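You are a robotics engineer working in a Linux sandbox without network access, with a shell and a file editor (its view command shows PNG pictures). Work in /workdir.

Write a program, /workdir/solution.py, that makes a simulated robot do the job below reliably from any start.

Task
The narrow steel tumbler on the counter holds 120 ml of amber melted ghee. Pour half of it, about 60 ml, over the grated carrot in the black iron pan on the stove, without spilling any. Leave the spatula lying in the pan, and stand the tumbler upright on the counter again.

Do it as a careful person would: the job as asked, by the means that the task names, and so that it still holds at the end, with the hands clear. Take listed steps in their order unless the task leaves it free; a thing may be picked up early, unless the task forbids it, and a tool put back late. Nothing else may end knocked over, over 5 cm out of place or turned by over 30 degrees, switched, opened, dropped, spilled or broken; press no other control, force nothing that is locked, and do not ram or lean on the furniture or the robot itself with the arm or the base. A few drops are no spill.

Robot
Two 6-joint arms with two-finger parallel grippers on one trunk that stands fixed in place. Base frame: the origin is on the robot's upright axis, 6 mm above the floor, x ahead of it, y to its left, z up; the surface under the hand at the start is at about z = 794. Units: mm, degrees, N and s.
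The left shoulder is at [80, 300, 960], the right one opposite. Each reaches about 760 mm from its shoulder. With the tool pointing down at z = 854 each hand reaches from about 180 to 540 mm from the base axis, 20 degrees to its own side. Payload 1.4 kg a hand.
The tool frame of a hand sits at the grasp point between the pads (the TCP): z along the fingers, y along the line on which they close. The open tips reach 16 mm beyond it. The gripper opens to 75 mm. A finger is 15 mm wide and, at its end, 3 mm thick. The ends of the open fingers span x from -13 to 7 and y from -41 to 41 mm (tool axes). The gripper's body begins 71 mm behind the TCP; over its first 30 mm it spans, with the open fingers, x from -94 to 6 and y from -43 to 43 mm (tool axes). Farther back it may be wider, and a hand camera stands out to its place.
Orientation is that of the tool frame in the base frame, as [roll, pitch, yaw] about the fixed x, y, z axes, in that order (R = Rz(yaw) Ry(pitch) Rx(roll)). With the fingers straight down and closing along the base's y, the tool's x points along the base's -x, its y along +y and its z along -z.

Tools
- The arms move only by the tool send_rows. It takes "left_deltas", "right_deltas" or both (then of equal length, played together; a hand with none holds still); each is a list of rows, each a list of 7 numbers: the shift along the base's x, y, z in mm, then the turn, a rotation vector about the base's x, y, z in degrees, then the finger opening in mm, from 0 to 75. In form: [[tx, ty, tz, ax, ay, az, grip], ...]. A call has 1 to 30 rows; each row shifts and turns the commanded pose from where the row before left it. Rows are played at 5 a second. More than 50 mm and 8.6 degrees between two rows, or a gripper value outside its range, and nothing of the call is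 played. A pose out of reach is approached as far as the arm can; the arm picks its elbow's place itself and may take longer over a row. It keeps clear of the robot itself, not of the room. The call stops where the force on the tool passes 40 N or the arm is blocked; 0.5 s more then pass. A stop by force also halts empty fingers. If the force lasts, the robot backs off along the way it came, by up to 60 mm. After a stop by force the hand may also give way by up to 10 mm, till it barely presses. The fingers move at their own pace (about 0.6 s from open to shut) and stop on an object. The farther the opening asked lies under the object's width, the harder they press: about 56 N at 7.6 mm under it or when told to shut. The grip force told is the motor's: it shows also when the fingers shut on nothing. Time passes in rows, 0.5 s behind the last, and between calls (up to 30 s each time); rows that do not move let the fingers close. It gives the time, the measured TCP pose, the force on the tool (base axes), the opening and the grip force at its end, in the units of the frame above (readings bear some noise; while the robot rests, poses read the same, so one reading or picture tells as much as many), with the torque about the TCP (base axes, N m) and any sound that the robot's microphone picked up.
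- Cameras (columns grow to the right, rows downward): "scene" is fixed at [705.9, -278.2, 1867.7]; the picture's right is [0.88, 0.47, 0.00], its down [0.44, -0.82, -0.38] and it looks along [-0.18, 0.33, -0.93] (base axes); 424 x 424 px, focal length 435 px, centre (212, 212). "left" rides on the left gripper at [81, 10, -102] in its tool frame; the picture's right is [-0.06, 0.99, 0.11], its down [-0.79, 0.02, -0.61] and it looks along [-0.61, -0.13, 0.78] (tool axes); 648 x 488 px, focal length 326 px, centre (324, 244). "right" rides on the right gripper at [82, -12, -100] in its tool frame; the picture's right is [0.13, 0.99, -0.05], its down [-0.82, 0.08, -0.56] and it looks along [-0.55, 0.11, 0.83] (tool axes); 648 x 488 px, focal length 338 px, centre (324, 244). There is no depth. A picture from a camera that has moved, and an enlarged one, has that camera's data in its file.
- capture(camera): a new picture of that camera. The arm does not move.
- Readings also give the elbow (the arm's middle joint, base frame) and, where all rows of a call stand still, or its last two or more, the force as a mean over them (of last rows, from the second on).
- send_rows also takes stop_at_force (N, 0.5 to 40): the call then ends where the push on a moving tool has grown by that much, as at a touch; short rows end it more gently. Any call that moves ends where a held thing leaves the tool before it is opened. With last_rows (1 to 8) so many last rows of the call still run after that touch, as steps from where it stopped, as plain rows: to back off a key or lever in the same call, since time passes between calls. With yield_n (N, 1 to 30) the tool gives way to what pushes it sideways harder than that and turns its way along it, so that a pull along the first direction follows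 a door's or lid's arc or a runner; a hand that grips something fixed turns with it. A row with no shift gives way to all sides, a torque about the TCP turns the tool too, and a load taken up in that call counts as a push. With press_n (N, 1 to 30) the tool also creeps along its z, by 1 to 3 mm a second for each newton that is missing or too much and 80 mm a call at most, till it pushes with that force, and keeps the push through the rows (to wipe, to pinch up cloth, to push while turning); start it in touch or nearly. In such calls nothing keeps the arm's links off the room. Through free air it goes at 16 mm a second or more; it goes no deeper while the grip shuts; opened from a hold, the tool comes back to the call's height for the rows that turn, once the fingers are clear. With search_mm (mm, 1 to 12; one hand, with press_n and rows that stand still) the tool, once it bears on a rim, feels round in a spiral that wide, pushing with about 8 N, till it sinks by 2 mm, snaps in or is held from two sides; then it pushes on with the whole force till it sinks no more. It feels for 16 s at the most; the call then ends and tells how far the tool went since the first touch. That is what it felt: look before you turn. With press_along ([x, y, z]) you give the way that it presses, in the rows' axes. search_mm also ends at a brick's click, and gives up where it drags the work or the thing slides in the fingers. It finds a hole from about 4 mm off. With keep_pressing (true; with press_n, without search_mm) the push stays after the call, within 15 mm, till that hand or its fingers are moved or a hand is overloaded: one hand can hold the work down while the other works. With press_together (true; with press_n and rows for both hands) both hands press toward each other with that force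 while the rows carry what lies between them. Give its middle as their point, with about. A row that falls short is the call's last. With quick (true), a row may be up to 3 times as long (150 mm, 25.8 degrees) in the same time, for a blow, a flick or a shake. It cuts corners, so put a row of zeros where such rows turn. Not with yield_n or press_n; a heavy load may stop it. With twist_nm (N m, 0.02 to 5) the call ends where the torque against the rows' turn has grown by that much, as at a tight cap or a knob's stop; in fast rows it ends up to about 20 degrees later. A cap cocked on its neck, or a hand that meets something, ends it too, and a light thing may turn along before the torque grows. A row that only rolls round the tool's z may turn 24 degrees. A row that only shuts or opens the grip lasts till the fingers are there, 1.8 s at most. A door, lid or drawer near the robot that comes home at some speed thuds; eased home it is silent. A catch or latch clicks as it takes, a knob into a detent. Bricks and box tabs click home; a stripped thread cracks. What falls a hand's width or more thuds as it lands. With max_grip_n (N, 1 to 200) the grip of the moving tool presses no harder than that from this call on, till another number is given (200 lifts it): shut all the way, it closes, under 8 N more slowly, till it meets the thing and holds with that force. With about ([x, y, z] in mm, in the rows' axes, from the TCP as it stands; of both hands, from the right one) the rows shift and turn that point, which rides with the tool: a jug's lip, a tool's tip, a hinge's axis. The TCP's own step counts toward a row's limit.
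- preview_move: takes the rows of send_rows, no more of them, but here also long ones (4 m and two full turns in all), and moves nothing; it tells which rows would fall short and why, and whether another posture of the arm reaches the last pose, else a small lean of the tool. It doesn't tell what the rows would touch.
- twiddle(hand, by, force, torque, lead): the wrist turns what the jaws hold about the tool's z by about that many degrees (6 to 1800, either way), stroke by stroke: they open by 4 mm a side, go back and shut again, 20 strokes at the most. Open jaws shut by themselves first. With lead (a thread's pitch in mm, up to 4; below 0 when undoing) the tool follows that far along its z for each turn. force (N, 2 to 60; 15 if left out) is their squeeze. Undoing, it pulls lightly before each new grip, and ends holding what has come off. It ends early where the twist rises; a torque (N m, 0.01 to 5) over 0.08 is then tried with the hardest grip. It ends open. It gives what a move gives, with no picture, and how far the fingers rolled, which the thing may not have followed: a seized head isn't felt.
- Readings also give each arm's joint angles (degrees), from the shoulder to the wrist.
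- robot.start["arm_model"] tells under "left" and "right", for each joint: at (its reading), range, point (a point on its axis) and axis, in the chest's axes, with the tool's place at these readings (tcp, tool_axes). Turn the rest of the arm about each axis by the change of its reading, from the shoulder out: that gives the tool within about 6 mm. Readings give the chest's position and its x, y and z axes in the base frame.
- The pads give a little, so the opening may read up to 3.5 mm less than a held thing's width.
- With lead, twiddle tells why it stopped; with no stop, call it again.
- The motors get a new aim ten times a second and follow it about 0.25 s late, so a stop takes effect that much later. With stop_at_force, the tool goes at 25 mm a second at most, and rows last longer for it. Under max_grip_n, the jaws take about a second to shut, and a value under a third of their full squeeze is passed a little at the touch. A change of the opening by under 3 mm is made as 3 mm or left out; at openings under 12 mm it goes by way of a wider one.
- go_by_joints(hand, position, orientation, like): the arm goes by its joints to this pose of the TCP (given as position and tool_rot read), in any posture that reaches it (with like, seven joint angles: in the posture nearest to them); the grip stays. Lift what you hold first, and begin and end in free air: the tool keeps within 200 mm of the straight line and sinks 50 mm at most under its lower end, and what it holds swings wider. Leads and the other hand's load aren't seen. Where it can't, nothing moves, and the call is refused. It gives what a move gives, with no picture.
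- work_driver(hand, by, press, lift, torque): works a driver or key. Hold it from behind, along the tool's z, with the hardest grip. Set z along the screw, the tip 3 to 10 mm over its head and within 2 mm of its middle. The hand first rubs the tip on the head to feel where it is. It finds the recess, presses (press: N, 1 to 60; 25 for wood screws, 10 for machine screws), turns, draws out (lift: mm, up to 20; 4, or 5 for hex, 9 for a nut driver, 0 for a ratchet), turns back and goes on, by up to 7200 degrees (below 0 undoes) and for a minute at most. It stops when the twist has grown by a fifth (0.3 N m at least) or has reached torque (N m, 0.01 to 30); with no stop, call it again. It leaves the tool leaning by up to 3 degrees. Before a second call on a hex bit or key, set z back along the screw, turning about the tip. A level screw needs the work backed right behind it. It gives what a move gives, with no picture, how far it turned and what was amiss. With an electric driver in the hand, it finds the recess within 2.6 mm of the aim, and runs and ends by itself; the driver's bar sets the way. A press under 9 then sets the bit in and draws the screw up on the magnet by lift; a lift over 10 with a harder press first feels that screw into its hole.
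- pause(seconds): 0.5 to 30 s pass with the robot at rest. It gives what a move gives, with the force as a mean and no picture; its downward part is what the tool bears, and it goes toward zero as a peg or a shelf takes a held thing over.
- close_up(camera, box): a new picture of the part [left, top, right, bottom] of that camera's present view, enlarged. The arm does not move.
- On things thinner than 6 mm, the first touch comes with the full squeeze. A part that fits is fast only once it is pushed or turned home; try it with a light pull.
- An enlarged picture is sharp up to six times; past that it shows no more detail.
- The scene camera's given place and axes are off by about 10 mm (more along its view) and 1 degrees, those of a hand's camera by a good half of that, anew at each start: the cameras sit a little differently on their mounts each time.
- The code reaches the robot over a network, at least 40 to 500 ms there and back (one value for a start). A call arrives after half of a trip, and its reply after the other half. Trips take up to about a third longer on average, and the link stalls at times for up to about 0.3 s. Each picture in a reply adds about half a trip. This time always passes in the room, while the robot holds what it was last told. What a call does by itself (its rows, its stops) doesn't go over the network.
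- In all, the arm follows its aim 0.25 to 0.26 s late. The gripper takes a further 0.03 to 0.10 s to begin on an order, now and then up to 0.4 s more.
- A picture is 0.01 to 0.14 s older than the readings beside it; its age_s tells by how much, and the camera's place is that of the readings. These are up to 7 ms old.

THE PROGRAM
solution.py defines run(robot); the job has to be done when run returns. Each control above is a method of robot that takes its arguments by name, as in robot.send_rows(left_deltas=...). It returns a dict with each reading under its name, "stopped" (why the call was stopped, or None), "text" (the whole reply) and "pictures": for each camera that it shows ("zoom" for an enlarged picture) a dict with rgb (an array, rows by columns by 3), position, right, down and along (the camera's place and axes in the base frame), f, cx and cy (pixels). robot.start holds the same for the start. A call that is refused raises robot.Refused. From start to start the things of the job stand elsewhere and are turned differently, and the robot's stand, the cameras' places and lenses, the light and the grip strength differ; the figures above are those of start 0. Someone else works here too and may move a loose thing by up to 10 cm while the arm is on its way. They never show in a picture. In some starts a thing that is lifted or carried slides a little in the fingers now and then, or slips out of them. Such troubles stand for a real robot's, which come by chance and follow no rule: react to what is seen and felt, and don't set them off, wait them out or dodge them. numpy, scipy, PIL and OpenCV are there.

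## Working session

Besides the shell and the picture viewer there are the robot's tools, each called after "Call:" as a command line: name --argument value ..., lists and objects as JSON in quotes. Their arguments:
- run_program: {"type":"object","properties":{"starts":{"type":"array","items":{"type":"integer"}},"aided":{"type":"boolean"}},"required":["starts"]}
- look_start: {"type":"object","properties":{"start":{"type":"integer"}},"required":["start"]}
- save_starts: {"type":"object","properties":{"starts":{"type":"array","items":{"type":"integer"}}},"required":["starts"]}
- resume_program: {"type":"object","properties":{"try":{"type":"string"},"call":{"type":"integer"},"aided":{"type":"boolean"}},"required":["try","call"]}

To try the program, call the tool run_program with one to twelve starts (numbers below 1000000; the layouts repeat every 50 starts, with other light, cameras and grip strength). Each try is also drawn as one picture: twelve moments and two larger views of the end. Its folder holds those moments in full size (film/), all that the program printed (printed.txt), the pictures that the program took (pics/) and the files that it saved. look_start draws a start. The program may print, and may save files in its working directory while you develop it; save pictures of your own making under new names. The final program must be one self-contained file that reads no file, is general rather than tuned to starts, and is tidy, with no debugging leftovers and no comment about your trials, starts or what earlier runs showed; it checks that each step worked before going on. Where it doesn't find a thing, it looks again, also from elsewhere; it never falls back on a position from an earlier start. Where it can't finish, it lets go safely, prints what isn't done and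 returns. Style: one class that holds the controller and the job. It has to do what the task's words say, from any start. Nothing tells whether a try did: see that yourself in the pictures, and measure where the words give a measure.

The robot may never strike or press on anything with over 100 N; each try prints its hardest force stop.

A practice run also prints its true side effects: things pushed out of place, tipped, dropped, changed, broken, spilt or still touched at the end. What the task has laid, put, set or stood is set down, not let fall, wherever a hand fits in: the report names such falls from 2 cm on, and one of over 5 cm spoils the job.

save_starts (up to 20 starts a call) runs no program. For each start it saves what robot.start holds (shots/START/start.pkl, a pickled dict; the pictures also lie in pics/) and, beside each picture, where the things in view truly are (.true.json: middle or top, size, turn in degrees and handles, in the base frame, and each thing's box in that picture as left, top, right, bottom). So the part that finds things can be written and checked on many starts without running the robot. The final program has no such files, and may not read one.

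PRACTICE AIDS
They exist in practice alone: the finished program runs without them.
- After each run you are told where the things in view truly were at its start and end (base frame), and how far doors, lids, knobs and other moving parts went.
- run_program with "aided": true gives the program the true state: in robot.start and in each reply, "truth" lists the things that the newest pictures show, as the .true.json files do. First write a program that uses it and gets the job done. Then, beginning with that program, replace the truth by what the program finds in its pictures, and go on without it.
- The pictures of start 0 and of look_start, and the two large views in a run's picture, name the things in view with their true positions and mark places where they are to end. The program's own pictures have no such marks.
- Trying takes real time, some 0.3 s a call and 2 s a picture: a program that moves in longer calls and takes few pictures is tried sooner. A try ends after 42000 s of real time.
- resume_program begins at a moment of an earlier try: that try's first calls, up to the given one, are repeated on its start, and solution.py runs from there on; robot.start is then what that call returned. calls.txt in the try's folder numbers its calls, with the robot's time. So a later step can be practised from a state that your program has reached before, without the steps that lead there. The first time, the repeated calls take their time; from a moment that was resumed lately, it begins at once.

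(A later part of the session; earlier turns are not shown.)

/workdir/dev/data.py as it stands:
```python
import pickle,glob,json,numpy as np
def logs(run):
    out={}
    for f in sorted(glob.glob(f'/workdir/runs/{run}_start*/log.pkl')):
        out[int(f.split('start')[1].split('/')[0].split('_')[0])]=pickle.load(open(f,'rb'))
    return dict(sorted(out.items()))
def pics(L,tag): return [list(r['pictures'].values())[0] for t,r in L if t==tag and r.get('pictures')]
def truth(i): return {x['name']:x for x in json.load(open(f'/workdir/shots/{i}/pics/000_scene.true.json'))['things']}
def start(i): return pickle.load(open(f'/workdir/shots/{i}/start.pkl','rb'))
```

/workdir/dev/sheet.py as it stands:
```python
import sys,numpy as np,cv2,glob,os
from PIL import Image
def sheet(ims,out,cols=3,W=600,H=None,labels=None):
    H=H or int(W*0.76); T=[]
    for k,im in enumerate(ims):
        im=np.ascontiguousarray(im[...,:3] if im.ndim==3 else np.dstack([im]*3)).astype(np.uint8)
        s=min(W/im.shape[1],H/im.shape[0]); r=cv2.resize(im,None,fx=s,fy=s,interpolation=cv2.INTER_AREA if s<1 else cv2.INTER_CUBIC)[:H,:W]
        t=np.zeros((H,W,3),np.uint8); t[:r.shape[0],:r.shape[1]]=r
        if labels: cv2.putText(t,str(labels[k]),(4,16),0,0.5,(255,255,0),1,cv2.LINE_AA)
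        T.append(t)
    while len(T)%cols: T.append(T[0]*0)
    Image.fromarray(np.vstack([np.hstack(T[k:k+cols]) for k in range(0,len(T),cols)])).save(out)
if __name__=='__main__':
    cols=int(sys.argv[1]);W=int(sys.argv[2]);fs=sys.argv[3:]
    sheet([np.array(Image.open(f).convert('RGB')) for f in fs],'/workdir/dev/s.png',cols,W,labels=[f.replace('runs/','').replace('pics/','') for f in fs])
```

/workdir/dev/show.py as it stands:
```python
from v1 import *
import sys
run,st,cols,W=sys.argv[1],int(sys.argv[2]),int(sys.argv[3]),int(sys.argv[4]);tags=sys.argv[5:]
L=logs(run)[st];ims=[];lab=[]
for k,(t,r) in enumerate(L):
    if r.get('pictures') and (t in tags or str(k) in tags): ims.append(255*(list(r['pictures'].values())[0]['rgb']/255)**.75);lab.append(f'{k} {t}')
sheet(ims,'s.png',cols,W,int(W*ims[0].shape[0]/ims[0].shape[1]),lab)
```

```bash
cd /workdir/dev; cut -c1-230 ../runs/008_start3/trace.txt | sed -n 1,125p
```

```text
1 t1 move(left [   0.4  360.9 1131.3   84.7   -0.5    0.3] 35) ->  err [-0.2  0.6 -5.5] sag [-0.1 -1.8  4.7 -0.6  0.1  0. ]
2 t4 move(left [  30.  250. 1200.   60.    0.    0.] 35) ->  err [ 1.5 -2.3  5.5] sag [ 0.3 -1.4  0.5 -0.5  0.1 -0.3]
3 t6 move(right [  -0.3  360.4 1130.    85.4   -0.3   -0.3] 35) ->  err [-1.7  0.2 -5.3] sag [-0.  -1.   4.7 -0.8 -0.  -0.1]
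4 t8 move(right [ -30.  250. 1200.   60.    0.    0.] 35) ->  err [ 2.6 -1.7  4.9] sag [-0.2 -2.1  1.2 -0.3  0.5 -0.2]
6 t8 find_ring() -> ([ 756.2  154.9 1038.1] 0.3943991) 
6 t8 find_pan(pic) -> True 
7 t8 gauge_upright() -> ([339.8 -96.7 904.7] u[ 39.6   0.3 -41.4] 112.59) 
7 t8 survey() ->  pan [ 756.2  154.9 1038.1] foot [339.8 -96.7 807.7] pots (([ 580.  -176.   912.7] 88) ([ 428.  -440.   889.7] 48) ([ 496.  -348.   889.7] 48))
7 t8 best_pour(left -1) -> (81.67 (-1 78 -20 [ 707.6  187.1 1118.1])) 
7 t8 best_pour(left 1) -> (83.72 (1 85 -20 [ 707.1  177.1 1138.1])) 
7 t8 best_pour(right -1) -> (-inf None) 
7 t8 best_pour(right 1) -> (-inf None) 
8 t12 move(right [ -19.7  234.9 1175.2   63.3   10.1   27.4] 35) ->  err [-0.3 -2.   1.8] sag [ 0.2 -2.  -0.2 -0.2  0.3  0.2] room 128
9 t15 move(right [  -9.9  221.1 1108.4   71.2   31.8   82.4] 35) ->  err [-1.  -0.8  1.7] sag [ 0.4 -0.8 -1.5 -0.2  0.2  0.4] room 108
10 t17 move(right [  -4.7  201.  1055.1   75.3   43.   111. ] 35) ->  err [ 0.4 -0.8 -0.2] sag [ 0.4 -1.3 -2.2 -0.3  0.5  0.6] room 50
10 t17 travel(right [  -4.7  201.  1055.1   75.3   43.   111. ]) ->  
11 t17 calibrate(pic) -> [-2.   0.  -0.5] 
11 t17 gauge_upright() -> ([ -1.6 -10.6  92. ] u[-0.4  2.1 57.3] 119.11) 
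11 t17 see_standing(45) -> ([ -1.6 -10.6  92. ] u[-0.4  2.1 57.3]) stand [ 319.8 -113.1  804.9] shift [0. 0. 0.] lean [-1.4  0.  -1.4] gap 75.1
12 t20 move(right [  -0.4  214.9 1000.3   77.3   43.5  111. ]) ->  err [0.4 0.5 1.3] sag [ 0.4 -1.2 -2.4 -0.   0.3  0.4] room 27
13 t20 gauge_upright() -> ([21.4  1.7 40.9] u[ 0.2  0.  57.3] 118.94) 
13 t20 see_standing(15) -> ([21.4  1.7 40.9] u[ 0.2  0.  57.3]) stand [ 321.7 -113.6  804.5] shift [0. 0. 0.] lean [-1.4 -0.1 -1.4] gap 75.1
14 t22 move(right [  4.6 237.7 972.4  77.2  43.7 111. ]) ->  err [-5.5  0.6 -2.1] sag [ 0.3  2.  -0.4 -0.6 -0.   0.2] room 38
15 t22 gauge_upright() -> ([26.7  6.1  1.6] u[ 0.1 -0.9 57.3] 118.95) 
15 t22 see_standing(15) -> ([26.7  6.1  1.6] u[ 0.1 -0.9 57.3]) stand [ 322.6 -114.2  804.9] shift [0. 0. 0.] lean [-1.4 -0.1 -1.4] gap 75.1
16 t24 move(right [  4.5 238.  972.8  77.2  43.7 111. ]) ->  err [-0.7  1.1  0. ] sag [ 0.2  2.3  0.3 -0.5 -0.3  0.1] room 44
17 t24 gauge_upright() -> ([23.7  1.2  2.8] u[ 0.4 -0.2 57.3] 119.17) 
17 t24 see_standing(15) -> ([23.7  1.2  2.8] u[ 0.4 -0.2 57.3]) stand [ 322.9 -114.7  804.8] shift [0. 0. 0.] lean [-1.4 -0.  -1.4] gap 75.1
18 t26 move(right [  8.4 253.3 952.   77.2  43.6 111. ]) ->  err [ 0.3 -0.7 -0.2] sag [ 0.3  2.2  0.6 -0.6 -0.4  0.2] room 55
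19 t26 gauge_upright() -> ([ 26.5   0.2 -25.1] u[ 0.4  0.1 57.3] 119.75) 
19 t26 see_standing(15) -> ([ 26.5   0.2 -25.1] u[ 0.4  0.1 57.3]) stand [ 323.2 -115.   805. ] shift [0. 0. 0.] lean [-1.4  0.3 -1.5] gap 75.1
21 t29 gauge_upright() -> ([ 26.7   0.9 -25.1] u[ 0.7  0.5 57.3] 120.08) 
21 t29 see_held() ->  stand [ 323.2 -115.   805. ] shift [-16.5 -18.3  -2.6] lean [-1.4  0.3 -1.5] gap 62.5
24 t33 move(right [  8.2 252.6 966.6  76.8  43.9 111. ]) ->  err [ 1.2 -0.4 -1.1] sag [ 0.1  2.7  5.2 -2.1  1.8  0.2] room 62
25 t33 gauge_upright() -> ([ 19.3   0.  -16.2] u[ 2.2 -2.5 57.2] 121.93) 
25 t33 see_held() ->  stand [ 323.2 -115.   805. ] shift [-16.5 -18.3  -2.6] lean [-1.4  0.3 -1.5] gap 64.8
25 t33 pick_up(right 111) ->  
25 t33 best_place((right 1) (left -1)) -> ([323.3 -15.9 807.7] 115) 
25 t33 best_place((right 1) (left 1)) -> ([403.2 -19.4 807.7] 115) 
26 t36 move(right [ 11.1 267.8 995.2  76.5  43.5 111.8] 20) ->  err [-1.1 -1.2 -1.3] sag [ 0.2  4.4  6.2 -2.   1.9  0.1] room 69
27 t38 move(right [ 16.3 282.6 998.3  76.4  44.8 113.9] 20) ->  err [-0.2 -0.   3. ] sag [ 0.2  5.1  3.7 -1.6  2.   0.2] room 73
28 t39 move(right [ 23.  294.4 988.   76.4  45.5 115. ] 20) ->  err [0.6 0.2 1.5] sag [ 0.2  4.8  2.9 -1.5  1.9  0.1] room 67
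28 t39 travel(right [ 23.  294.4 988.   76.4  45.5 115. ]) ->  
29 t39 gauge_upright() -> ([ 18.6   0.4 -15.7] u[ 1.9 -1.5 57.2] 119.73) 
29 t39 see_held() ->  stand [306.8 -34.2 805. ] shift [-16.5 -18.3  -2.6] lean [-1.4  0.3 -1.5] gap 64.4
31 t42 move(right [ 23.2 292.9 975.7  75.5  44.9 115. ]) ->  err [-0.3  0.2 -0.3] sag [ 0.3  2.1  0.5 -1.3  1.2  0.1] room 65
32 t43 drive(right [ 23.5 294.8 972.2  74.1  46.1 115.1] 4) ->  err [-0.9 -3.3 -3.1] sag [ 0.3  2.1  0.5 -1.3  1.2  0.1] room 65
33 t44 drive(right [ 23.5 294.7 968.2  74.1  46.1 115.1] 4) ->  err [-0.9 -3.1 -2.7] sag [ 0.3  2.1  0.5 -1.3  1.2  0.1] room 65
34 t45 drive(right [ 23.5 294.6 964.2  74.1  46.1 115.1] 4) ->  err [-0.9 -3.6 -3.5] sag [ 0.3  2.1  0.5 -1.3  1.2  0.1] room 65
35 t46 drive(right [ 23.5 294.4 960.2  74.1  46.1 115.1] 4) ->  err [-0.1 -3.2 -2.8] sag [ 0.3  2.1  0.5 -1.3  1.2  0.1] room 66
36 t47 drive(right [ 23.5 294.3 956.2  74.1  46.1 115.1] 4) ->  err [ 0.4 -2.5  0.2] sag [ 0.3  2.1  0.5 -1.3  1.2  0.1] room 66
37 t48 drive(right [ 23.5 294.2 952.2  74.1  46.1 115.1] 4) ->  err [ 1.1 -0.7  3.9] sag [ 0.3  2.1  0.5 -1.3  1.2  0.1] room 67
38 t49 drive(right [ 23.5 294.  948.2  74.1  46.1 115.1] 4) ->  err [1.5 0.7 7.7] sag [ 0.3  2.1  0.5 -1.3  1.2  0.1] room 67
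40 t51 gauge_upright() -> ([ 19.5   1.  -16.4] u[ 4.1 -0.6 57.1] 119.60) 
40 t51 see_standing(20) -> ([ 19.5   1.  -16.4] u[ 4.1 -0.6 57.1]) stand [309.4 -30.6 805.4] shift [-16.5 -18.3  -2.6] lean [-1.3  0.2 -1.5] gap 75.1
40 t51 set_down() ->  
41 t54 move(right [ 17.7 270.9 986.4  73.7  46.9 115.2]) ->  err [-0.6  1.5 -7.5] sag [-0.2 -1.6 -0.1  0.4 -0.2  0.1] room 55
42 t57 move(right [   8.7  227.1 1036.7   73.9   46.9  115. ]) ->  err [-1.3 -1.2 -2.8] sag [-0.1 -0.5  0.9  0.   0.2  0.1] room 44
43 t59 move(right [  -1.2  248.6 1092.6   71.1   36.1   89.4] 35) ->  err [-2.5  1.6 -0.3] sag [-0.3  0.9  1.8 -0.1 -0.1 -0.2] room 112
44 t61 move(right [ -14.8  244.3 1145.6   66.    19.5   48.4] 35) ->  err [ 0.9  0.  -0.8] sag [-0.3 -0.9  2.2 -0.5 -0.1 -0.2] room 138
45 t63 move(right [ -30.  250. 1200.   60.    0.    0.] 35) ->  err [0.4 0.3 1.3] sag [-0.3  0.3  1.6 -0.  -0.2 -0.4] room 138
45 t63 travel(right [ -30.  250. 1200.   60.    0.    0.]) ->  
45 t63 withdraw() ->  
47 t63 find_ring() -> ([ 757.3  155.7 1038.1] 0.3889312) 
47 t63 find_pan(pic) -> True 
48 t63 gauge_upright() -> ([325.5 -11.  904.4] u[ 39.6   0.1 -41.4] 110.30) 
48 t63 survey() ->  pan [ 757.3  155.7 1038.1] foot [325.5 -11.  807.4] pots (([ 580.  -176.   912.4] 88) ([ 496.  -348.   889.4] 48))
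48 t63 best_pour(left -1) -> (77.72 (-1 78 -20 [ 698.7  188.3 1128.1])) 
48 t63 best_pour(left 1) -> (78.75 (1 85 -20 [ 708.2  177.9 1138.1])) 
48 t63 best_pour(right -1) -> (-inf None) 
48 t63 best_pour(right 1) -> (-inf None) 
49 t68 move(left [  16.1  260.6 1167.8   63.7  -13.   -35. ] 35) ->  err [-0.7  4.   3.2] sag [-0.1  0.7 -2.   0.2 -0.2 -0.3] room 169
50 t71 move(left [  -3.7  263.8 1103.3   70.   -33.6  -91.6] 35) ->  err [ 1.1  0.4 -0.6] sag [-0.1  0.7 -1.7  0.5 -0.5  0.1] room 95
51 t73 move(left [ -16.6  270.3 1054.9   72.6  -42.2 -115. ] 35) ->  err [2.7 0.8 1.5] sag [-0.3 -0.9 -3.1  0.4 -0.5 -0.3] room 83
51 t73 travel(left [ -16.6  270.3 1054.9   72.6  -42.2 -115. ]) ->  
52 t73 calibrate(pic) -> [ 2.   6.  -3.5] 
52 t73 gauge_upright() -> ([ 42.3  20.3 122. ] u[-1.   4.9 57.1] 134.52) 
52 t73 see_standing(45) -> ([ 42.3  20.3 122. ] u[-1.   4.9 57.1]) stand [317.7 -43.2 816.6] shift [0. 0. 0.] lean [-3.7 -0.9 -3.6] gap 75.1
53 t76 move(left [ -28.2  310.1 1008.2   67.4  -41.4 -115. ]) ->  err [-4.5  0.8 -1.5] sag [-0.2  1.6 -1.3 -0.  -0.1  0.1] room 46
54 t76 gauge_upright() -> ([32.4  0.6 36.4] u[-1.4  1.4 57.3] 119.68) 
54 t76 see_standing(15) -> ([32.4  0.6 36.4] u[-1.4  1.4 57.3]) stand [311.3 -48.7 824.7] shift [0. 0. 0.] lean [-3.9 -2.7 -3.8] gap 75.1
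55 t78 move(left [ -28.4  307.2 1010.    66.6  -43.1 -115. ]) ->  err [-0.   0.3 -4.4] sag [-0.2  1.3  1.2 -0.5 -0.3  0.2] room 45
56 t78 gauge_upright() -> ([27.4 -0.7 37. ] u[-0.5  0.6 57.3] 119.18) 
56 t78 see_standing(15) -> ([27.4 -0.7 37. ] u[-0.5  0.6 57.3]) stand [311.6 -48.8 825.3] shift [0. 0. 0.] lean [-4.  -2.7 -3.9] gap 75.1
57 t81 move(left [ -31.9  328.5  984.8   66.5  -43.1 -115. ]) ->  err [-0.5  0.1  2.1] sag [-0.1  2.2 -0.7 -0.2 -0.5  0.3] room 43
58 t81 gauge_upright() -> ([23.7  2.   6.8] u[-0.1 -0.4 57.3] 118.50) 
58 t81 see_standing(15) -> ([23.7  2.   6.8] u[-0.1 -0.4 57.3]) stand [308.8 -49.8 824.2] shift [0. 0. 0.] lean [-3.9 -2.7 -3.8] gap 75.1
59 t83 move(left [ -35.   343.8  963.9   66.6  -43.1 -115. ]) ->  err [0.8 1.  0.4] sag [-0.3  2.7 -1.  -0.1 -0.6  0.4] room 58
60 t83 gauge_upright() -> ([ 26.9   3.  -23.3] u[ 0.4 -0.  57.3] 118.06) 
60 t83 see_standing(15) -> ([ 26.9   3.  -23.3] u[ 0.4 -0.  57.3]) stand [306.2 -49.7 823.9] shift [0. 0. 0.] lean [-3.8 -2.3 -3.8] gap 75.1
61 t85 move(left [ -35.4  342.5  964.8   66.8  -42.7 -115. ]) ->  err [ 0.4 -1.5  2.3] sag [-0.2  1.4 -1.8  0.  -0.2  0.1] room 58
62 t85 gauge_upright() -> ([ 23.3   1.  -24.7] u[ 0.7 -0.3 57.3] 117.51) 
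62 t85 see_standing(15) -> ([ 23.3   1.  -24.7] u[ 0.7 -0.3 57.3]) stand [306.4 -49.4 824. ] shift [0. 0. 0.] lean [-3.8 -2.  -3.9] gap 75.1
64 t87 gauge_upright() -> ([ 23.1  -0.7 -25. ] u[ 0.6 -0.9 57.3] 117.96) 
64 t87 see_held() ->  stand [306.4 -49.4 824. ] shift [-19.1 -38.4  16.6] lean [-3.8 -2.  -3.9] gap 62.2
66 t90 move(left [ -35.6  340.1  981.8   65.8  -42.7 -115. ]) ->  err [-0.3 -0.  -2.5] sag [-0.1  1.1  6.1 -1.5 -1.1  0.1] room 53
67 t90 gauge_upright() -> ([ 23.3   0.1 -25.3] u[ 0.8 -0.8 57.3] 116.91) 
67 t90 see_held() ->  stand [306.4 -49.4 824. ] shift [-19.1 -38.4  16.6] lean [-3.8 -2.  -3.9] gap 62.2
67 t90 pick_up(left -115) ->  
67 t90 best_place((left -1)) -> ([325.5 -11.  807.4] -115) 
67 t90 best_pour(left -1) -> (85.07 (-1 78 -20 [ 708.7  187.9 1128.1])) 
68 t96 move(left [ -16.5  188.5 1102.8   60.3  -35.5 -115.3] 20) ->  err [ 0.3 -1.5  3.4] sag [ 0.2  0.2  3.5 -1.4 -1.1  0.1] room 88
69 t100 move(left [ -18.5  247.5 1339.3   35.2   -8.6 -115. ] 20) ->  err [-0.8  0.5 -5.5] sag [-0.3 -0.8  6.5 -2.2 -0.1 -0.3] room 122
70 t103 move(left [  -4.6  452.8 1248.2   34.3   -7.6 -115. ] 20) ->  err [-2.  -4.5 -2.1] sag [ 0.1 -0.3  7.3 -2.5 -0.1 -0.4] room 43
70 t103 travel(left [  -4.6  452.8 1248.2   34.3   -7.6 -115. ]) ->  
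71 t103 gauge_tilted() ->  
71 t103 aim_over_carrot(-1) -> False 
72 t107 move(left [  -5.4  216.7 1274.    34.7   -7.6 -114.9] 20) ->  err [ 4.3 -0.8  1.9] sag [ 0.3 -3.5  5.7 -2.5 -0.4  0. ] room 129
73 t111 move(left [ -23.4  238.2 1022.6   54.1  -29.6 -115. ] 20) ->  err [1.  5.5 4.4] sag [-0.1  0.7  2.2 -1.7 -1.3  0. ] room 69
74 t114 move(left [ -35.5  339.6  995.    65.8  -42.9 -115. ] 20) ->  err [ 0.3  1.6 -0.6] sag [-0.2  2.6  1.6 -1.3 -1.9  0.2] room 43
74 t114 travel(left [ -35.5  339.6  995.    65.8  -42.9 -115. ]) ->  
75 t114 gauge_upright() -> ([ 28.4  -0.2 -35.2] u[-3.7 -0.1 57.2] 117.32) 
75 t114 see_held() ->  stand [306.4 -49.4 824. ] shift [-19.1 -38.4  16.6] lean [-3.8 -2.  -3.9] gap 59.9
75 t114 best_pour(left -1) -> (79.38 (-1 78 -20 [ 698.2  178.3 1128.1])) 
76 t119 move(left [  -2.5  256.3 1047.5   65.3  -42.1 -115.1] 20) ->  err [ 1.2 -3.4 -2.1] sag [ 0.2 -0.4  3.7 -1.6 -1.6 -0.2] room 101
77 t123 move(left [  -7.5  341.4 1318.    42.4  -11.3 -115. ] 20) ->  err [-0.2  0.6 -1.9] sag [-0.2 -0.8  5.8 -1.7 -0.6 -0.2] room 103
78 t126 move(left [  -6.   450.2 1248.7   36.9   -3.9 -115. ] 20) ->  err [-4.6 -3.3 -4.3] sag [-0.   0.3  6.4 -2.9 -0.1 -0.3] room 36
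78 t126 travel(left [  -6.   450.2 1248.7   36.9   -3.9 -115. ]) ->  
79 t126 gauge_tilted() ->  
79 t126 aim_over_carrot(-1) -> False 
80 t129 move(left [ -11.7  313.6 1309.1   38.4   -4.6 -114.9] 20) ->  err [ 7.9  1.2 -1.8] sag [-0.1 -5.1  7.8 -2.8 -0.6 -0.2] room 102
81 t133 move(left [ -15.6  170.1 1103.8   66.   -36.4 -115. ] 20) ->  err [0.1 3.4 4.6] sag [-0.3 -1.3  3.4 -1.8 -1.5  0.1] room 73
82 t137 move(left [ -36.7  341.8  995.9   67.9  -38.6 -115. ] 20) ->  err [-3.6  3.7 -1.9] sag [-0.3  3.4  4.6 -1.6 -1.8 -0. ] room 46
82 t137 travel(left [ -36.7  341.8  995.9   67.9  -38.6 -115. ]) ->  
83 t137 gauge_upright() -> ([ 34.7  -0.  -43.7] u[-8.2  0.6 56.7] 117.62) 
```

```bash
cd /workdir/dev; python show.py 008 3 3 560 67 71 75 83 91 99
```

```text
(no output)
```

View /workdir/dev/s.png

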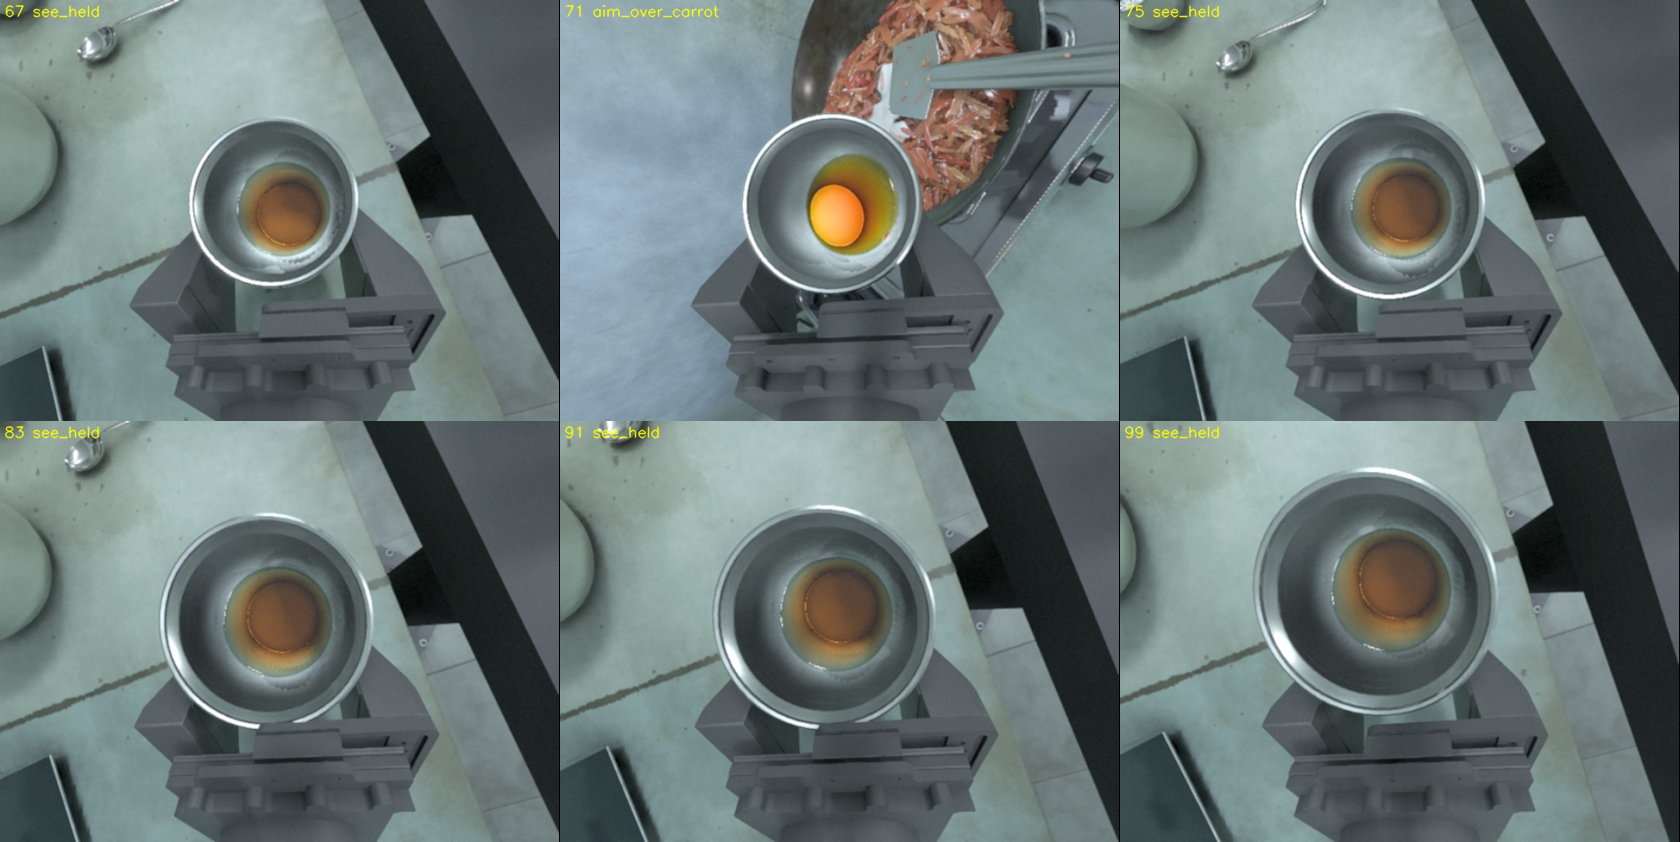

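```bash
cd /workdir/dev; python - <<'E'
from data import *
for st in (3,10):
  L=logs('008')[st]
  out=[]
  for k,(t,r) in enumerate(L):
    if 'left_position' in r and 'args' in r and not r.get('pictures') or ('args' in r and any('deltas' in a for a in r['args'])):
        for h in ('left','right'):
            if r[h+'_finger_gap']<72: out.append(f"{k}{h[0]} t{r['time']:.0f} {r[h+'_finger_gap']} {r[h+'_grip_force']}")
  print(' | '.join(out)); print()
print(L[26][1]['text'])
E
```

```text
20r t29 62.5 40.4 | 22r t31 62.5 39.8 | 23r t32 62.5 40.3 | 24r t33 64.8 0.9 | 26r t36 64.4 40.3 | 27r t38 64.4 39.9 | 28r t39 64.4 40.1 | 30r t41 64.4 39.7 | 31r t42 64.4 40.3 | 32r t43 64.4 40.4 | 33r t44 64.4 40.3 | 34r t45 64.4 40.3 | 35r t46 64.4 39.6 | 36r t47 64.4 39.4 | 37r t48 64.4 39.8 | 38r t49 64.4 40.0 | 63l t87 62.2 39.6 | 65l t89 62.2 39.8 | 66l t90 62.2 39.6 | 68l t96 60.7 45.1 | 69l t100 60.7 45.3 | 70l t103 60.7 45.2 | 72l t107 59.9 40.2 | 73l t111 59.9 39.8 | 74l t114 59.9 40.1 | 76l t119 59.9 40.7 | 77l t123 59.2 36.8 | 78l t126 58.5 43.6 | 80l t129 58.1 42.4 | 81l t133 58.1 42.2 | 82l t137 58.1 41.8 | 84l t143 57.7 40.5 | 85l t146 57.4 39.4 | 86l t149 57.4 38.9 | 88l t153 57.4 39.6 | 89l t156 57.4 39.4 | 90l t159 57.4 39.6 | 92l t164 57.4 38.6 | 93l t168 57.0 36.7 | 94l t172 57.0 36.7 | 96l t175 57.0 37.3 | 97l t179 57.0 36.5 | 98l t183 51.4 34.0 | 100l t185 51.4 34.4 | 101l t186 51.4 33.5 | 102l t187 51.4 34.0 | 103l t188 51.4 33.3 | 104l t189 51.4 33.6 | 105l t190 51.4 33.8 | 106l t191 51.4 34.3 | 107l t192 51.4 33.5 | 108l t193 51.4 33.2 | 109l t194 51.4 33.2 | 134l t233 62.9 40.3 | 136l t235 62.9 39.9 | 137l t236 62.9 39.5 | 138l t237 62.9 40.1 | 140l t240 62.9 40.4 | 141l t246 62.2 36.4 | 142l t252 61.4 45.5 | 144l t256 61.4 44.6 | 145l t260 61.4 44.9 | 146l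 t263 61.4 45.0 | 148l t269 59.9 36.1 | 149l t273 59.9 36.2 | 150l t275 59.9 35.7 | 152l t279 59.9 35.8 | 153l t283 59.9 35.7 | 154l t286 59.9 36.0 | 156l t292 59.2 45.2 | 157l t296 59.2 45.1 | 158l t298 59.2 44.9 | 160l t303 59.2 45.5 | 161l t307 58.5 41.6 | 162l t310 58.5 41.6 | 164l t315 58.1 39.8 | 165l t318 58.1 39.5 | 166l t322 58.1 39.1 | 168l t326 58.1 38.3 | 169l t330 58.1 38.3 | 170l t332 58.1 37.5 | 172l t334 58.1 38.0 | 173l t335 57.7 36.4 | 174l t336 57.7 36.4 | 175l t337 57.7 36.7 | 176l t338 57.7 36.5 | 177l t339 57.7 36.5 | 178l t340 57.7 36.7 | 179l t341 57.7 36.1 | 204l t380 61.4 39.7 | 206l t382 61.4 39.2 | 207l t383 61.4 39.8 | 208l t384 61.4 39.5 | 210l t388 61.4 39.5 | 211l t392 61.4 40.0 | 212l t394 61.4 39.0 | 215l t397 61.4 39.7 | 218l t400 61.4 39.7 | 220l t403 61.4 39.9 | 222l t406 61.4 39.7 | 224l t408 61.4 39.5 | 226l t410 61.4 39.2 | 228l t412 61.4 38.6 | 230l t414 61.4 38.7 | 232l t416 61.4 38.8 | 233l t417 61.4 39.3 | 234l t420 61.4 39.4 | 235l t422 61.4 38.9 | 236l t425 61.4 38.6 | 237l t429 61.4 38.8 | 238l t432 59.6 41.8 | 240l t434 59.6 41.6 | 241l t435 59.6 41.9 | 242l t437 59.6 41.4 | 243l t438 59.6 41.6 | 244l t439 59.6 41.6 | 245l t440 59.6 41.2 | 246l t442 59.6 41.1 | 247l t443 59.6 40.8

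20l t23 63.5 45.4 | 22l t24 63.5 45.6 | 23l t25 63.5 45.0 | 24l t26 63.5 44.9 | 26l t29 63.5 45.8 | 27l t31 63.5 44.9 | 28l t33 63.5 44.3 | 31l t35 63.5 44.9 | 34l t37 63.5 45.2 | 36l t39 63.5 45.5 | 38l t41 63.5 44.4 | 40l t43 63.5 45.3 | 42l t44 63.5 45.1 | 44l t45 63.5 44.7 | 46l t46 63.5 44.8 | 48l t47 63.5 44.9 | 50l t48 63.5 44.2 | 52l t50 63.5 44.5 | 53l t51 63.5 44.5 | 54l t53 63.5 44.7 | 55l t56 63.5 44.4 | 56l t58 63.5 44.8 | 57l t60 63.5 44.8 | 58l t63 63.5 44.9 | 60l t64 63.5 44.4 | 61l t65 63.5 44.7 | 62l t66 63.5 45.0 | 63l t67 63.5 44.5 | 64l t68 63.5 44.1 | 65l t69 63.5 44.5 | 66l t70 63.5 45.3

time: 29.0
left_position: [394.0, 89.5, 1039.5]
left_tool_rot: [-172.2, -46.2, -89.3]
left_wrist_force: [-1.8, -1.9, -4.5]
left_moment: [-0.03, -0.02, 0.03]
left_finger_gap: 63.5
left_grip_force: 45.8
left_joint angles: [11.2, 3.8, 0.0, 107.5, 46.4, 47.8, 114.0]
left_elbow: [97.1, 293.1, 1223.0]
right_position: [317.5, -448.8, 1037.7]
right_tool_rot: [-179.7, 30.3, 150.4]
right_wrist_force: [2.4, 0.0, 1.2]
right_moment: [-0.04, 0.05, 0.0]
right_finger_gap: 75.1
right_grip_force: 0.1
right_joint angles: [-29.9, -11.7, 0.0, 104.2, 57.1, 90.1, -0.3]
right_elbow: [31.1, -283.1, 1218.8]
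left joints allow a turn about the tool's z of: [240.0, 0.0]
chest position: [-0.0, -0.0, 960.1]
chest axes: [[1.0, 0.0, 0.0], [0.0, 1.0, 0.0], [0.0, 0.0, 1.0]]
```

```bash
cd /workdir/dev; cat t16.py; cat t15.py; python - <<'E'
from data import *
import numpy as np
for n in ('steel tumbler','kadai pan','steel spatula'):
    S=np.array([truth(i)[n]['size'] for i in range(40)]); print(n,S.min(0),S.max(0))
E
grep -n "see_over_pan\|gauge_tilted() -> (" ../runs/008_start10/trace.txt ../runs/008_start3/trace.txt | cut -c1-200 | sed 's/.*trace.txt:[0-9]*://'
```

```text
from sol import *
from data import *
from sheet import sheet
np.set_printoptions(precision=1,suppress=True,linewidth=200)
LL=logs('008');ims=[];lab=[]
def unw(p,c,u,l):
    P=project(p,c+np.arange(41,29,-.1)[:,None,None]*spokes(u,450));ims.append(np.nan_to_num(255*(np.dstack([sample(p['rgb'][...,j].astype(np.float32),P) for j in range(3)])/255)**.7));lab.append(l);ims[-1][48,::8]=(255,0,0)
for i,ks in((10,(7,25,29,30,33,51)),(3,(7,67,71,209,214,217))):
    L=LL[i]
    class R: start=L[0][1]
    s=GheePourer(R)
    for k,(t,r) in enumerate(L):
        if 'left_position' in r: s.reply=r
        if 'gauge' in r and r['gauge'][3]: s.held=r['gauge'][3]
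        tr={x['name']:x for x in r.get('truth') or []}.get('steel tumbler')
        if r.get('pictures') and t in('see_over_pan','let_run','aim_over_carrot','see_held') and tr and (i==10 or k>200):
            pl,ax=s.read_pose('left');print(i,k,t,'read-true',pl+ax@(s.held[0]-48*s.held[1])-tr['centre'],'tilt true',tr['tilt'],'read %.1f'%angle(ax[2],s.held[1]),'gauge %.1f'%angle(r['gauge'][2][0],s.held[1]) if 'gauge' in r and 'tilted' in r['gauge'][0] else '')
        if k in ks:
            if t=='see_over_pan':
                p=r['pictures']['zoom'];u=ax@s.held[1];c=s.find_ring(p,np.array(tr['centre'])+48*u,u,RIM_RADIUS,1,.6,45,.05)[0];unw(p,c,u,f'{i}:{k} scene')
            else:
                n,a,res,h=r['gauge'];unw(a[0],*(h if 'tilted' in n else res[:2]),f'{i}:{k} {t}')
sheet(ims,'s.png',3,450,124,lab)
from sol import *
from data import *
from sheet import sheet
import sys
np.set_printoptions(precision=1,suppress=True,linewidth=200)
LL=logs(sys.argv[1]);ims=[];lab=[]
for a in sys.argv[2:]:
    i,k=map(int,a.split(':'));L=LL[i]
    class R: start=L[0][1]
    s=GheePourer(R);name,args,res,s.held=L[k][1]['gauge'];p=args[0];im=(255*(p['rgb']/255)**.7).astype(np.uint8).copy()
    rim,axis=s.held if name=='gauge_tilted' else (s.find_ring(p,args[1],args[2],RIM_RADIUS,1,.6,*args[3:5])[0],args[2])
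    seen,sc=s.find_ring(p,rim,axis,RIM_RADIUS,1,.6,15,.12);print(a,seen-rim,sc,getattr(s,name)(*args))
    for u,v in s.ghee_edge(p,rim,axis,name!='gauge_tilted')[::2]: im[int(v+.5),int(u+.5)]=(0,255,255)
    c=project(p,rim);r=int(length(project(p,rim+45*spokes(axis,4)[0])-c));ims.append(cv2.getRectSubPix(im,(2*r,2*r),tuple(c)));lab.append(a)
sheet(ims,'s.png',min(len(ims),5),380,380,lab)
steel tumbler [74. 72. 98.] [74. 72. 98.]
kadai pan [331. 303. 140.] [331. 303. 140.]
29 t33 gauge_tilted() -> (u[ -5.7 -36.5  43.8] 121.82) tilt 40.6 read 38.7
30 t33 see_over_pan() ->  stand [337.2  -2.7 823.7] shift [-6.   1.1 29.9] lean [ 0.7 -1.1  1.7] gap 63.5
32 t35 gauge_tilted() -> (u[ -7.3 -34.   45.6] 121.80) tilt 37.7 read 41.3 land [-123.9   36.5]
33 t35 see_over_pan() ->  stand [337.2  -2.7 823.7] shift [-16.1  -0.5  51.2] lean [-3.2 -0.3 -2. ] gap 63.5
35 t37 gauge_tilted() -> (u[-15.3 -40.1  37.9] 121.29) tilt 49.0 read 51.2 land [-80.9  31.2]
37 t39 gauge_tilted() -> (u[-15.6 -44.4  32.7] 112.37) tilt 55.7 read 54.8 land [-70.2  26.9]
39 t41 gauge_tilted() -> (u[-15.3 -45.7  31. ] 108.35) tilt 57.6 read 58.9 land [-64.5  23.3]
41 t43 gauge_tilted() -> (u[-18.5 -47.4  26.4] 90.42) tilt 63.1 read 62.4 land [-60.8  23.2]
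43 t44 gauge_tilted() -> (u[-18.9 -48.1  24.7] 76.96) tilt 64.9 read 64.5 land [-60.2  22.7]
45 t45 gauge_tilted() -> (u[-17.5 -48.7  24.5] 72.31) tilt 65.2 read 65.1 land [-60.5  22.4]
47 t46 gauge_tilted() -> (u[-18.9 -48.6  23.8] 65.42) tilt 65.9 read 65.8 land [-60.5  22.3]
49 t47 gauge_tilted() -> (u[-19.  -48.5  24. ] 62.42) tilt 65.7 read 65.8 land [-60.4  22.3]
51 t48 gauge_tilted() -> (u[-19.1 -48.5  23.9] 60.50) tilt 65.8 read 65.8 land [-60.4  22.3]
213 t394 gauge_tilted() -> (u[ -7.3 -35.1  44.7] 120.04) tilt 39.3 read 45.5
214 t394 see_over_pan() ->  stand [328.4 -61.  824.9] shift [-28.2 -19.1  50.4] lean [-5.7 -0.7 -3.4] gap 61.4
216 t397 gauge_tilted() -> (u[-10.4 -37.8  41.8] 118.13) tilt 43.7 read 49.4 land [-114.3   20. ]
217 t397 see_over_pan() ->  stand [328.4 -61.  824.9] shift [-26.7 -19.9  52.4] lean [-6.6 -1.8 -2.1] gap 61.4
219 t400 gauge_tilted() -> (u[-10.7 -41.6  37.9] 117.91) tilt 49.0 read 53.9 land [-80.5  27.6]
221 t403 gauge_tilted() -> (u[-10.2 -44.1  35.1] 118.28) tilt 52.7 read 57.7 land [-63.1  24.4]
223 t406 gauge_tilted() -> (u[-10.9 -46.5  31.7] 108.76) tilt 56.9 read 61.5 land [-51.6  22.1]
225 t408 gauge_tilted() -> (u[-13.4 -48.4  27.5] 90.40) tilt 61.8 read 65.3 land [-49.5  21.1]
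227 t410 gauge_tilted() -> (u[-13.4 -49.6  25.3] 74.90) tilt 64.3 read 68.4 land [-48.9  21.8]
229 t412 gauge_tilted() -> (u[-12.8 -50.3  24.3] 66.45) tilt 65.4 read 69.5 land [-48.3  21. ]
231 t414 gauge_tilted() -> (u[-13.1 -50.4  23.9] 61.45) tilt 65.8 read 69.5 land [-48.4  21. ]Traceback (most recent call last):
  File "<stdin>", line 4, in <module>
KeyError: 'steel spatula'
```

```bash
cd /workdir/dev; grep -E "^(2[6-9]|[345][0-9]) t.* (move|drive)" ../runs/008_start10/trace.txt | cut -c1-200; echo; grep -E "^(21[0-9]|22[0-9]|23[0-8]) t.* (move|drive)" ../runs/008_start3/trace.txt | cut -c1-200
```

```text
26 t29 move(left [ -11.7  313.1 1123.5   66.9  -41.2 -115. ] 20) ->  err [ 0.9  0.8 -0.3] sag [-0.2  2.1 10.5 -2.9 -0.9 -0.6] room 70
27 t31 move(left [ -11.9  313.5 1258.6   52.2  -28.3 -115. ] 20) ->  err [ 4.2 -2.6  6.3] sag [-0.1 -1.3  7.  -2.5 -0.4 -0.2] room 73
28 t33 move(left [  -8.3  438.4 1250.6   39.1  -16.9 -115. ] 20) ->  err [-3.4 -3.3 -2.4] sag [ 0.1 -0.3  8.5 -2.9  0.   0. ] room 53
31 t35 move(left [  -8.3  457.3 1242.2   39.3  -13.1 -115. ]) ->  err [ 0.2 -0.4  1.2] sag [ 0.2 -0.1  7.7 -2.7 -0.3  0.1] room 46
34 t37 move(left [ -12.8  467.9 1244.3   38.     5.4 -115. ]) ->  err [ 0.8  2.1 -0.1] sag [-0.1 -0.3  7.8 -2.7 -0.1  0. ] room 25
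36 t39 drive(left [ -14.5  473.8 1250.    33.9   11.5 -115. ] 6) ->  err [ -3.1   2.3 -20.1] sag [-0.1 -0.3  7.8 -2.7 -0.1  0. ] room 25
38 t41 drive(left [ -16.3  475.1 1250.3   32.9   18.1 -115. ] 6) ->  err [ -2.6   0.5 -19.2] sag [-0.1 -0.3  7.8 -2.7 -0.1  0. ] room 29
40 t43 drive(left [ -16.9  475.1 1250.2   30.8   19.9 -111.2] 6) ->  err [  0.7   1.  -32.9] sag [-0.1 -0.3  7.8 -2.7 -0.1  0. ] room 23
42 t44 drive(left [ -16.9  474.9 1250.    29.5   19.9 -108.8] 6) ->  err [  1.2   0.7 -27.1] sag [-0.1 -0.3  7.8 -2.7 -0.1  0. ] room 26
44 t45 drive(left [ -16.9  474.8 1249.9   29.1   19.9 -108. ] 6) ->  err [  1.1   0.3 -27.9] sag [-0.1 -0.3  7.8 -2.7 -0.1  0. ] room 26
46 t46 drive(left [ -16.9  474.7 1249.8   28.8   19.9 -107.4] 6) ->  err [  1.    0.3 -26.3] sag [-0.1 -0.3  7.8 -2.7 -0.1  0. ] room 27
52 t50 move(left [ -15.8  475.1 1242.5   35.8   16.5 -115. ] 20) ->  err [-1.1 -3.7  4.4] sag [ 0.3  0.7  6.  -2.  -0.3 -0.4] room 35
53 t51 move(left [ -12.8  467.3 1244.3   38.     5.4 -115. ] 20) ->  err [  4.8  -0.2 -13.3] sag [ 0.2 -4.6 14.2 -3.  -0.3 -0.3] room 16
55 t56 move(left [ -10.1  425.  1265.2   41.6   -5.7 -115. ]) ->  err [2.6 1.  2.1] sag [ 0.2 -6.  12.7 -2.8 -0.6 -0.2] room 26
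56 t58 move(left [ -18.3  332.2 1276.7   57.9  -27.9 -115. ] 20) ->  err [1.9 4.4 4.7] sag [-0.3 -4.   9.6 -2.2 -0.8 -0.2] room 81
57 t60 move(left [ -16.9  265.7 1197.    64.5  -36.9 -115. ] 20) ->  err [-1.  -0.5  3.6] sag [-0.  -3.   6.1 -1.9 -1.2 -0.1] room 87
58 t63 move(left [ -25.6  334.2  993.4   71.4  -46.4 -115. ] 20) ->  err [-3.4  3.5  4.3] sag [-0.2  1.9  2.4 -1.4 -1.5 -0.1] room 63

210 t388 move(left [ -16.5  203.4 1086.3   60.   -35.  -115.2] 20) ->  err [-1.3 -3.7  9.5] sag [-0.  -0.5  5.8 -2.3 -1.1 -0.7] room 83
211 t392 move(left [  -8.   291.5 1284.6   43.6  -17.6 -115.1] 20) ->  err [-1.3 -3.9 -2.4] sag [ 0.2 -1.4  7.8 -2.6 -0.5 -0.6] room 88
212 t394 move(left [  -4.2  451.9 1244.7   35.2   -8.8 -115. ] 20) ->  err [-0.8 -0.  -1.3] sag [ 0.1 -1.2  8.9 -2.7 -0.1 -0.6] room 34
215 t397 move(left [  -4.4  448.9 1263.3   33.2   -2.9 -115. ]) ->  err [ 0.9  2.7 -0.5] sag [-0.1 -1.8  8.9 -2.9  0.1 -0.6] room 32
218 t400 move(left [  -4.8  473.2 1255.8   29.2    2.5 -115. ]) ->  err [ 0.   1.8 -0.6] sag [-0.3 -2.1  8.5 -3.2  0.2 -0.6] room 27
220 t403 drive(left [  -6.9  479.8 1261.2   24.1   10.2 -115.6] 6) ->  err [ -0.3   2.2 -21.3] sag [-0.3 -2.1  8.5 -3.2  0.2 -0.6] room 26
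222 t406 drive(left [  -9.1  482.2 1260.7   22.7   18.5 -115.6] 6) ->  err [  2.7   0.9 -28.8] sag [-0.3 -2.1  8.5 -3.2  0.2 -0.6] room 24
224 t408 drive(left [  -9.5  482.3 1259.9   20.4   20.2 -112. ] 6) ->  err [  3.8   0.3 -32.8] sag [-0.3 -2.1  8.5 -3.2  0.2 -0.6] room 23
226 t410 drive(left [  -9.6  481.9 1259.1   18.4   20.2 -108.8] 6) ->  err [  4.7   1.1 -31.5] sag [-0.3 -2.1  8.5 -3.2  0.2 -0.6] room 22
228 t412 drive(left [  -9.6  481.7 1258.8   17.7   20.2 -107.5] 6) ->  err [  5.3   0.4 -31.4] sag [-0.3 -2.1  8.5 -3.2  0.2 -0.6] room 22
232 t416 move(left [  -8.2  483.8 1252.4   26.2   16.1 -115. ] 20) ->  err [-1.2 -5.  12.5] sag [ 0.1 -0.   3.6 -1.4 -0.1 -0.6] room 37
233 t417 move(left [  -4.8  473.7 1255.8   29.2    2.5 -115. ] 20) ->  err [  2.3  -0.2 -13.2] sag [ 0.2 -3.6  9.9 -3.  -0.5 -0.4] room 21
235 t422 move(left [  -2.1  428.4 1278.9   33.9   -9.8 -115. ]) ->  err [ 4.4  0.5 -1.6] sag [ 0.2 -6.1 12.5 -2.5 -0.6 -0.2] room 35
236 t425 move(left [  -0.3  326.5 1270.8   33.2   -9.6 -115.3] 20) ->  err [-2.  -0.5  0.6] sag [ 0.1 -6.  10.1 -3.3 -0.2 -0.3] room 83
237 t429 move(left [ -14.5  213.1 1066.6   66.8  -42.8 -115. ] 20) ->  err [1.9 4.  6.5] sag [-0.3 -2.5  4.3 -1.8 -1.1 -0.2] room 67
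238 t432 move(left [ -34.5  360.2  992.3   66.8  -42.8 -115. ] 20) ->  err [-2.8  3.3  1. ] sag [-0.4  1.4  3.3 -1.5 -1.3 -0.4] room 38
```

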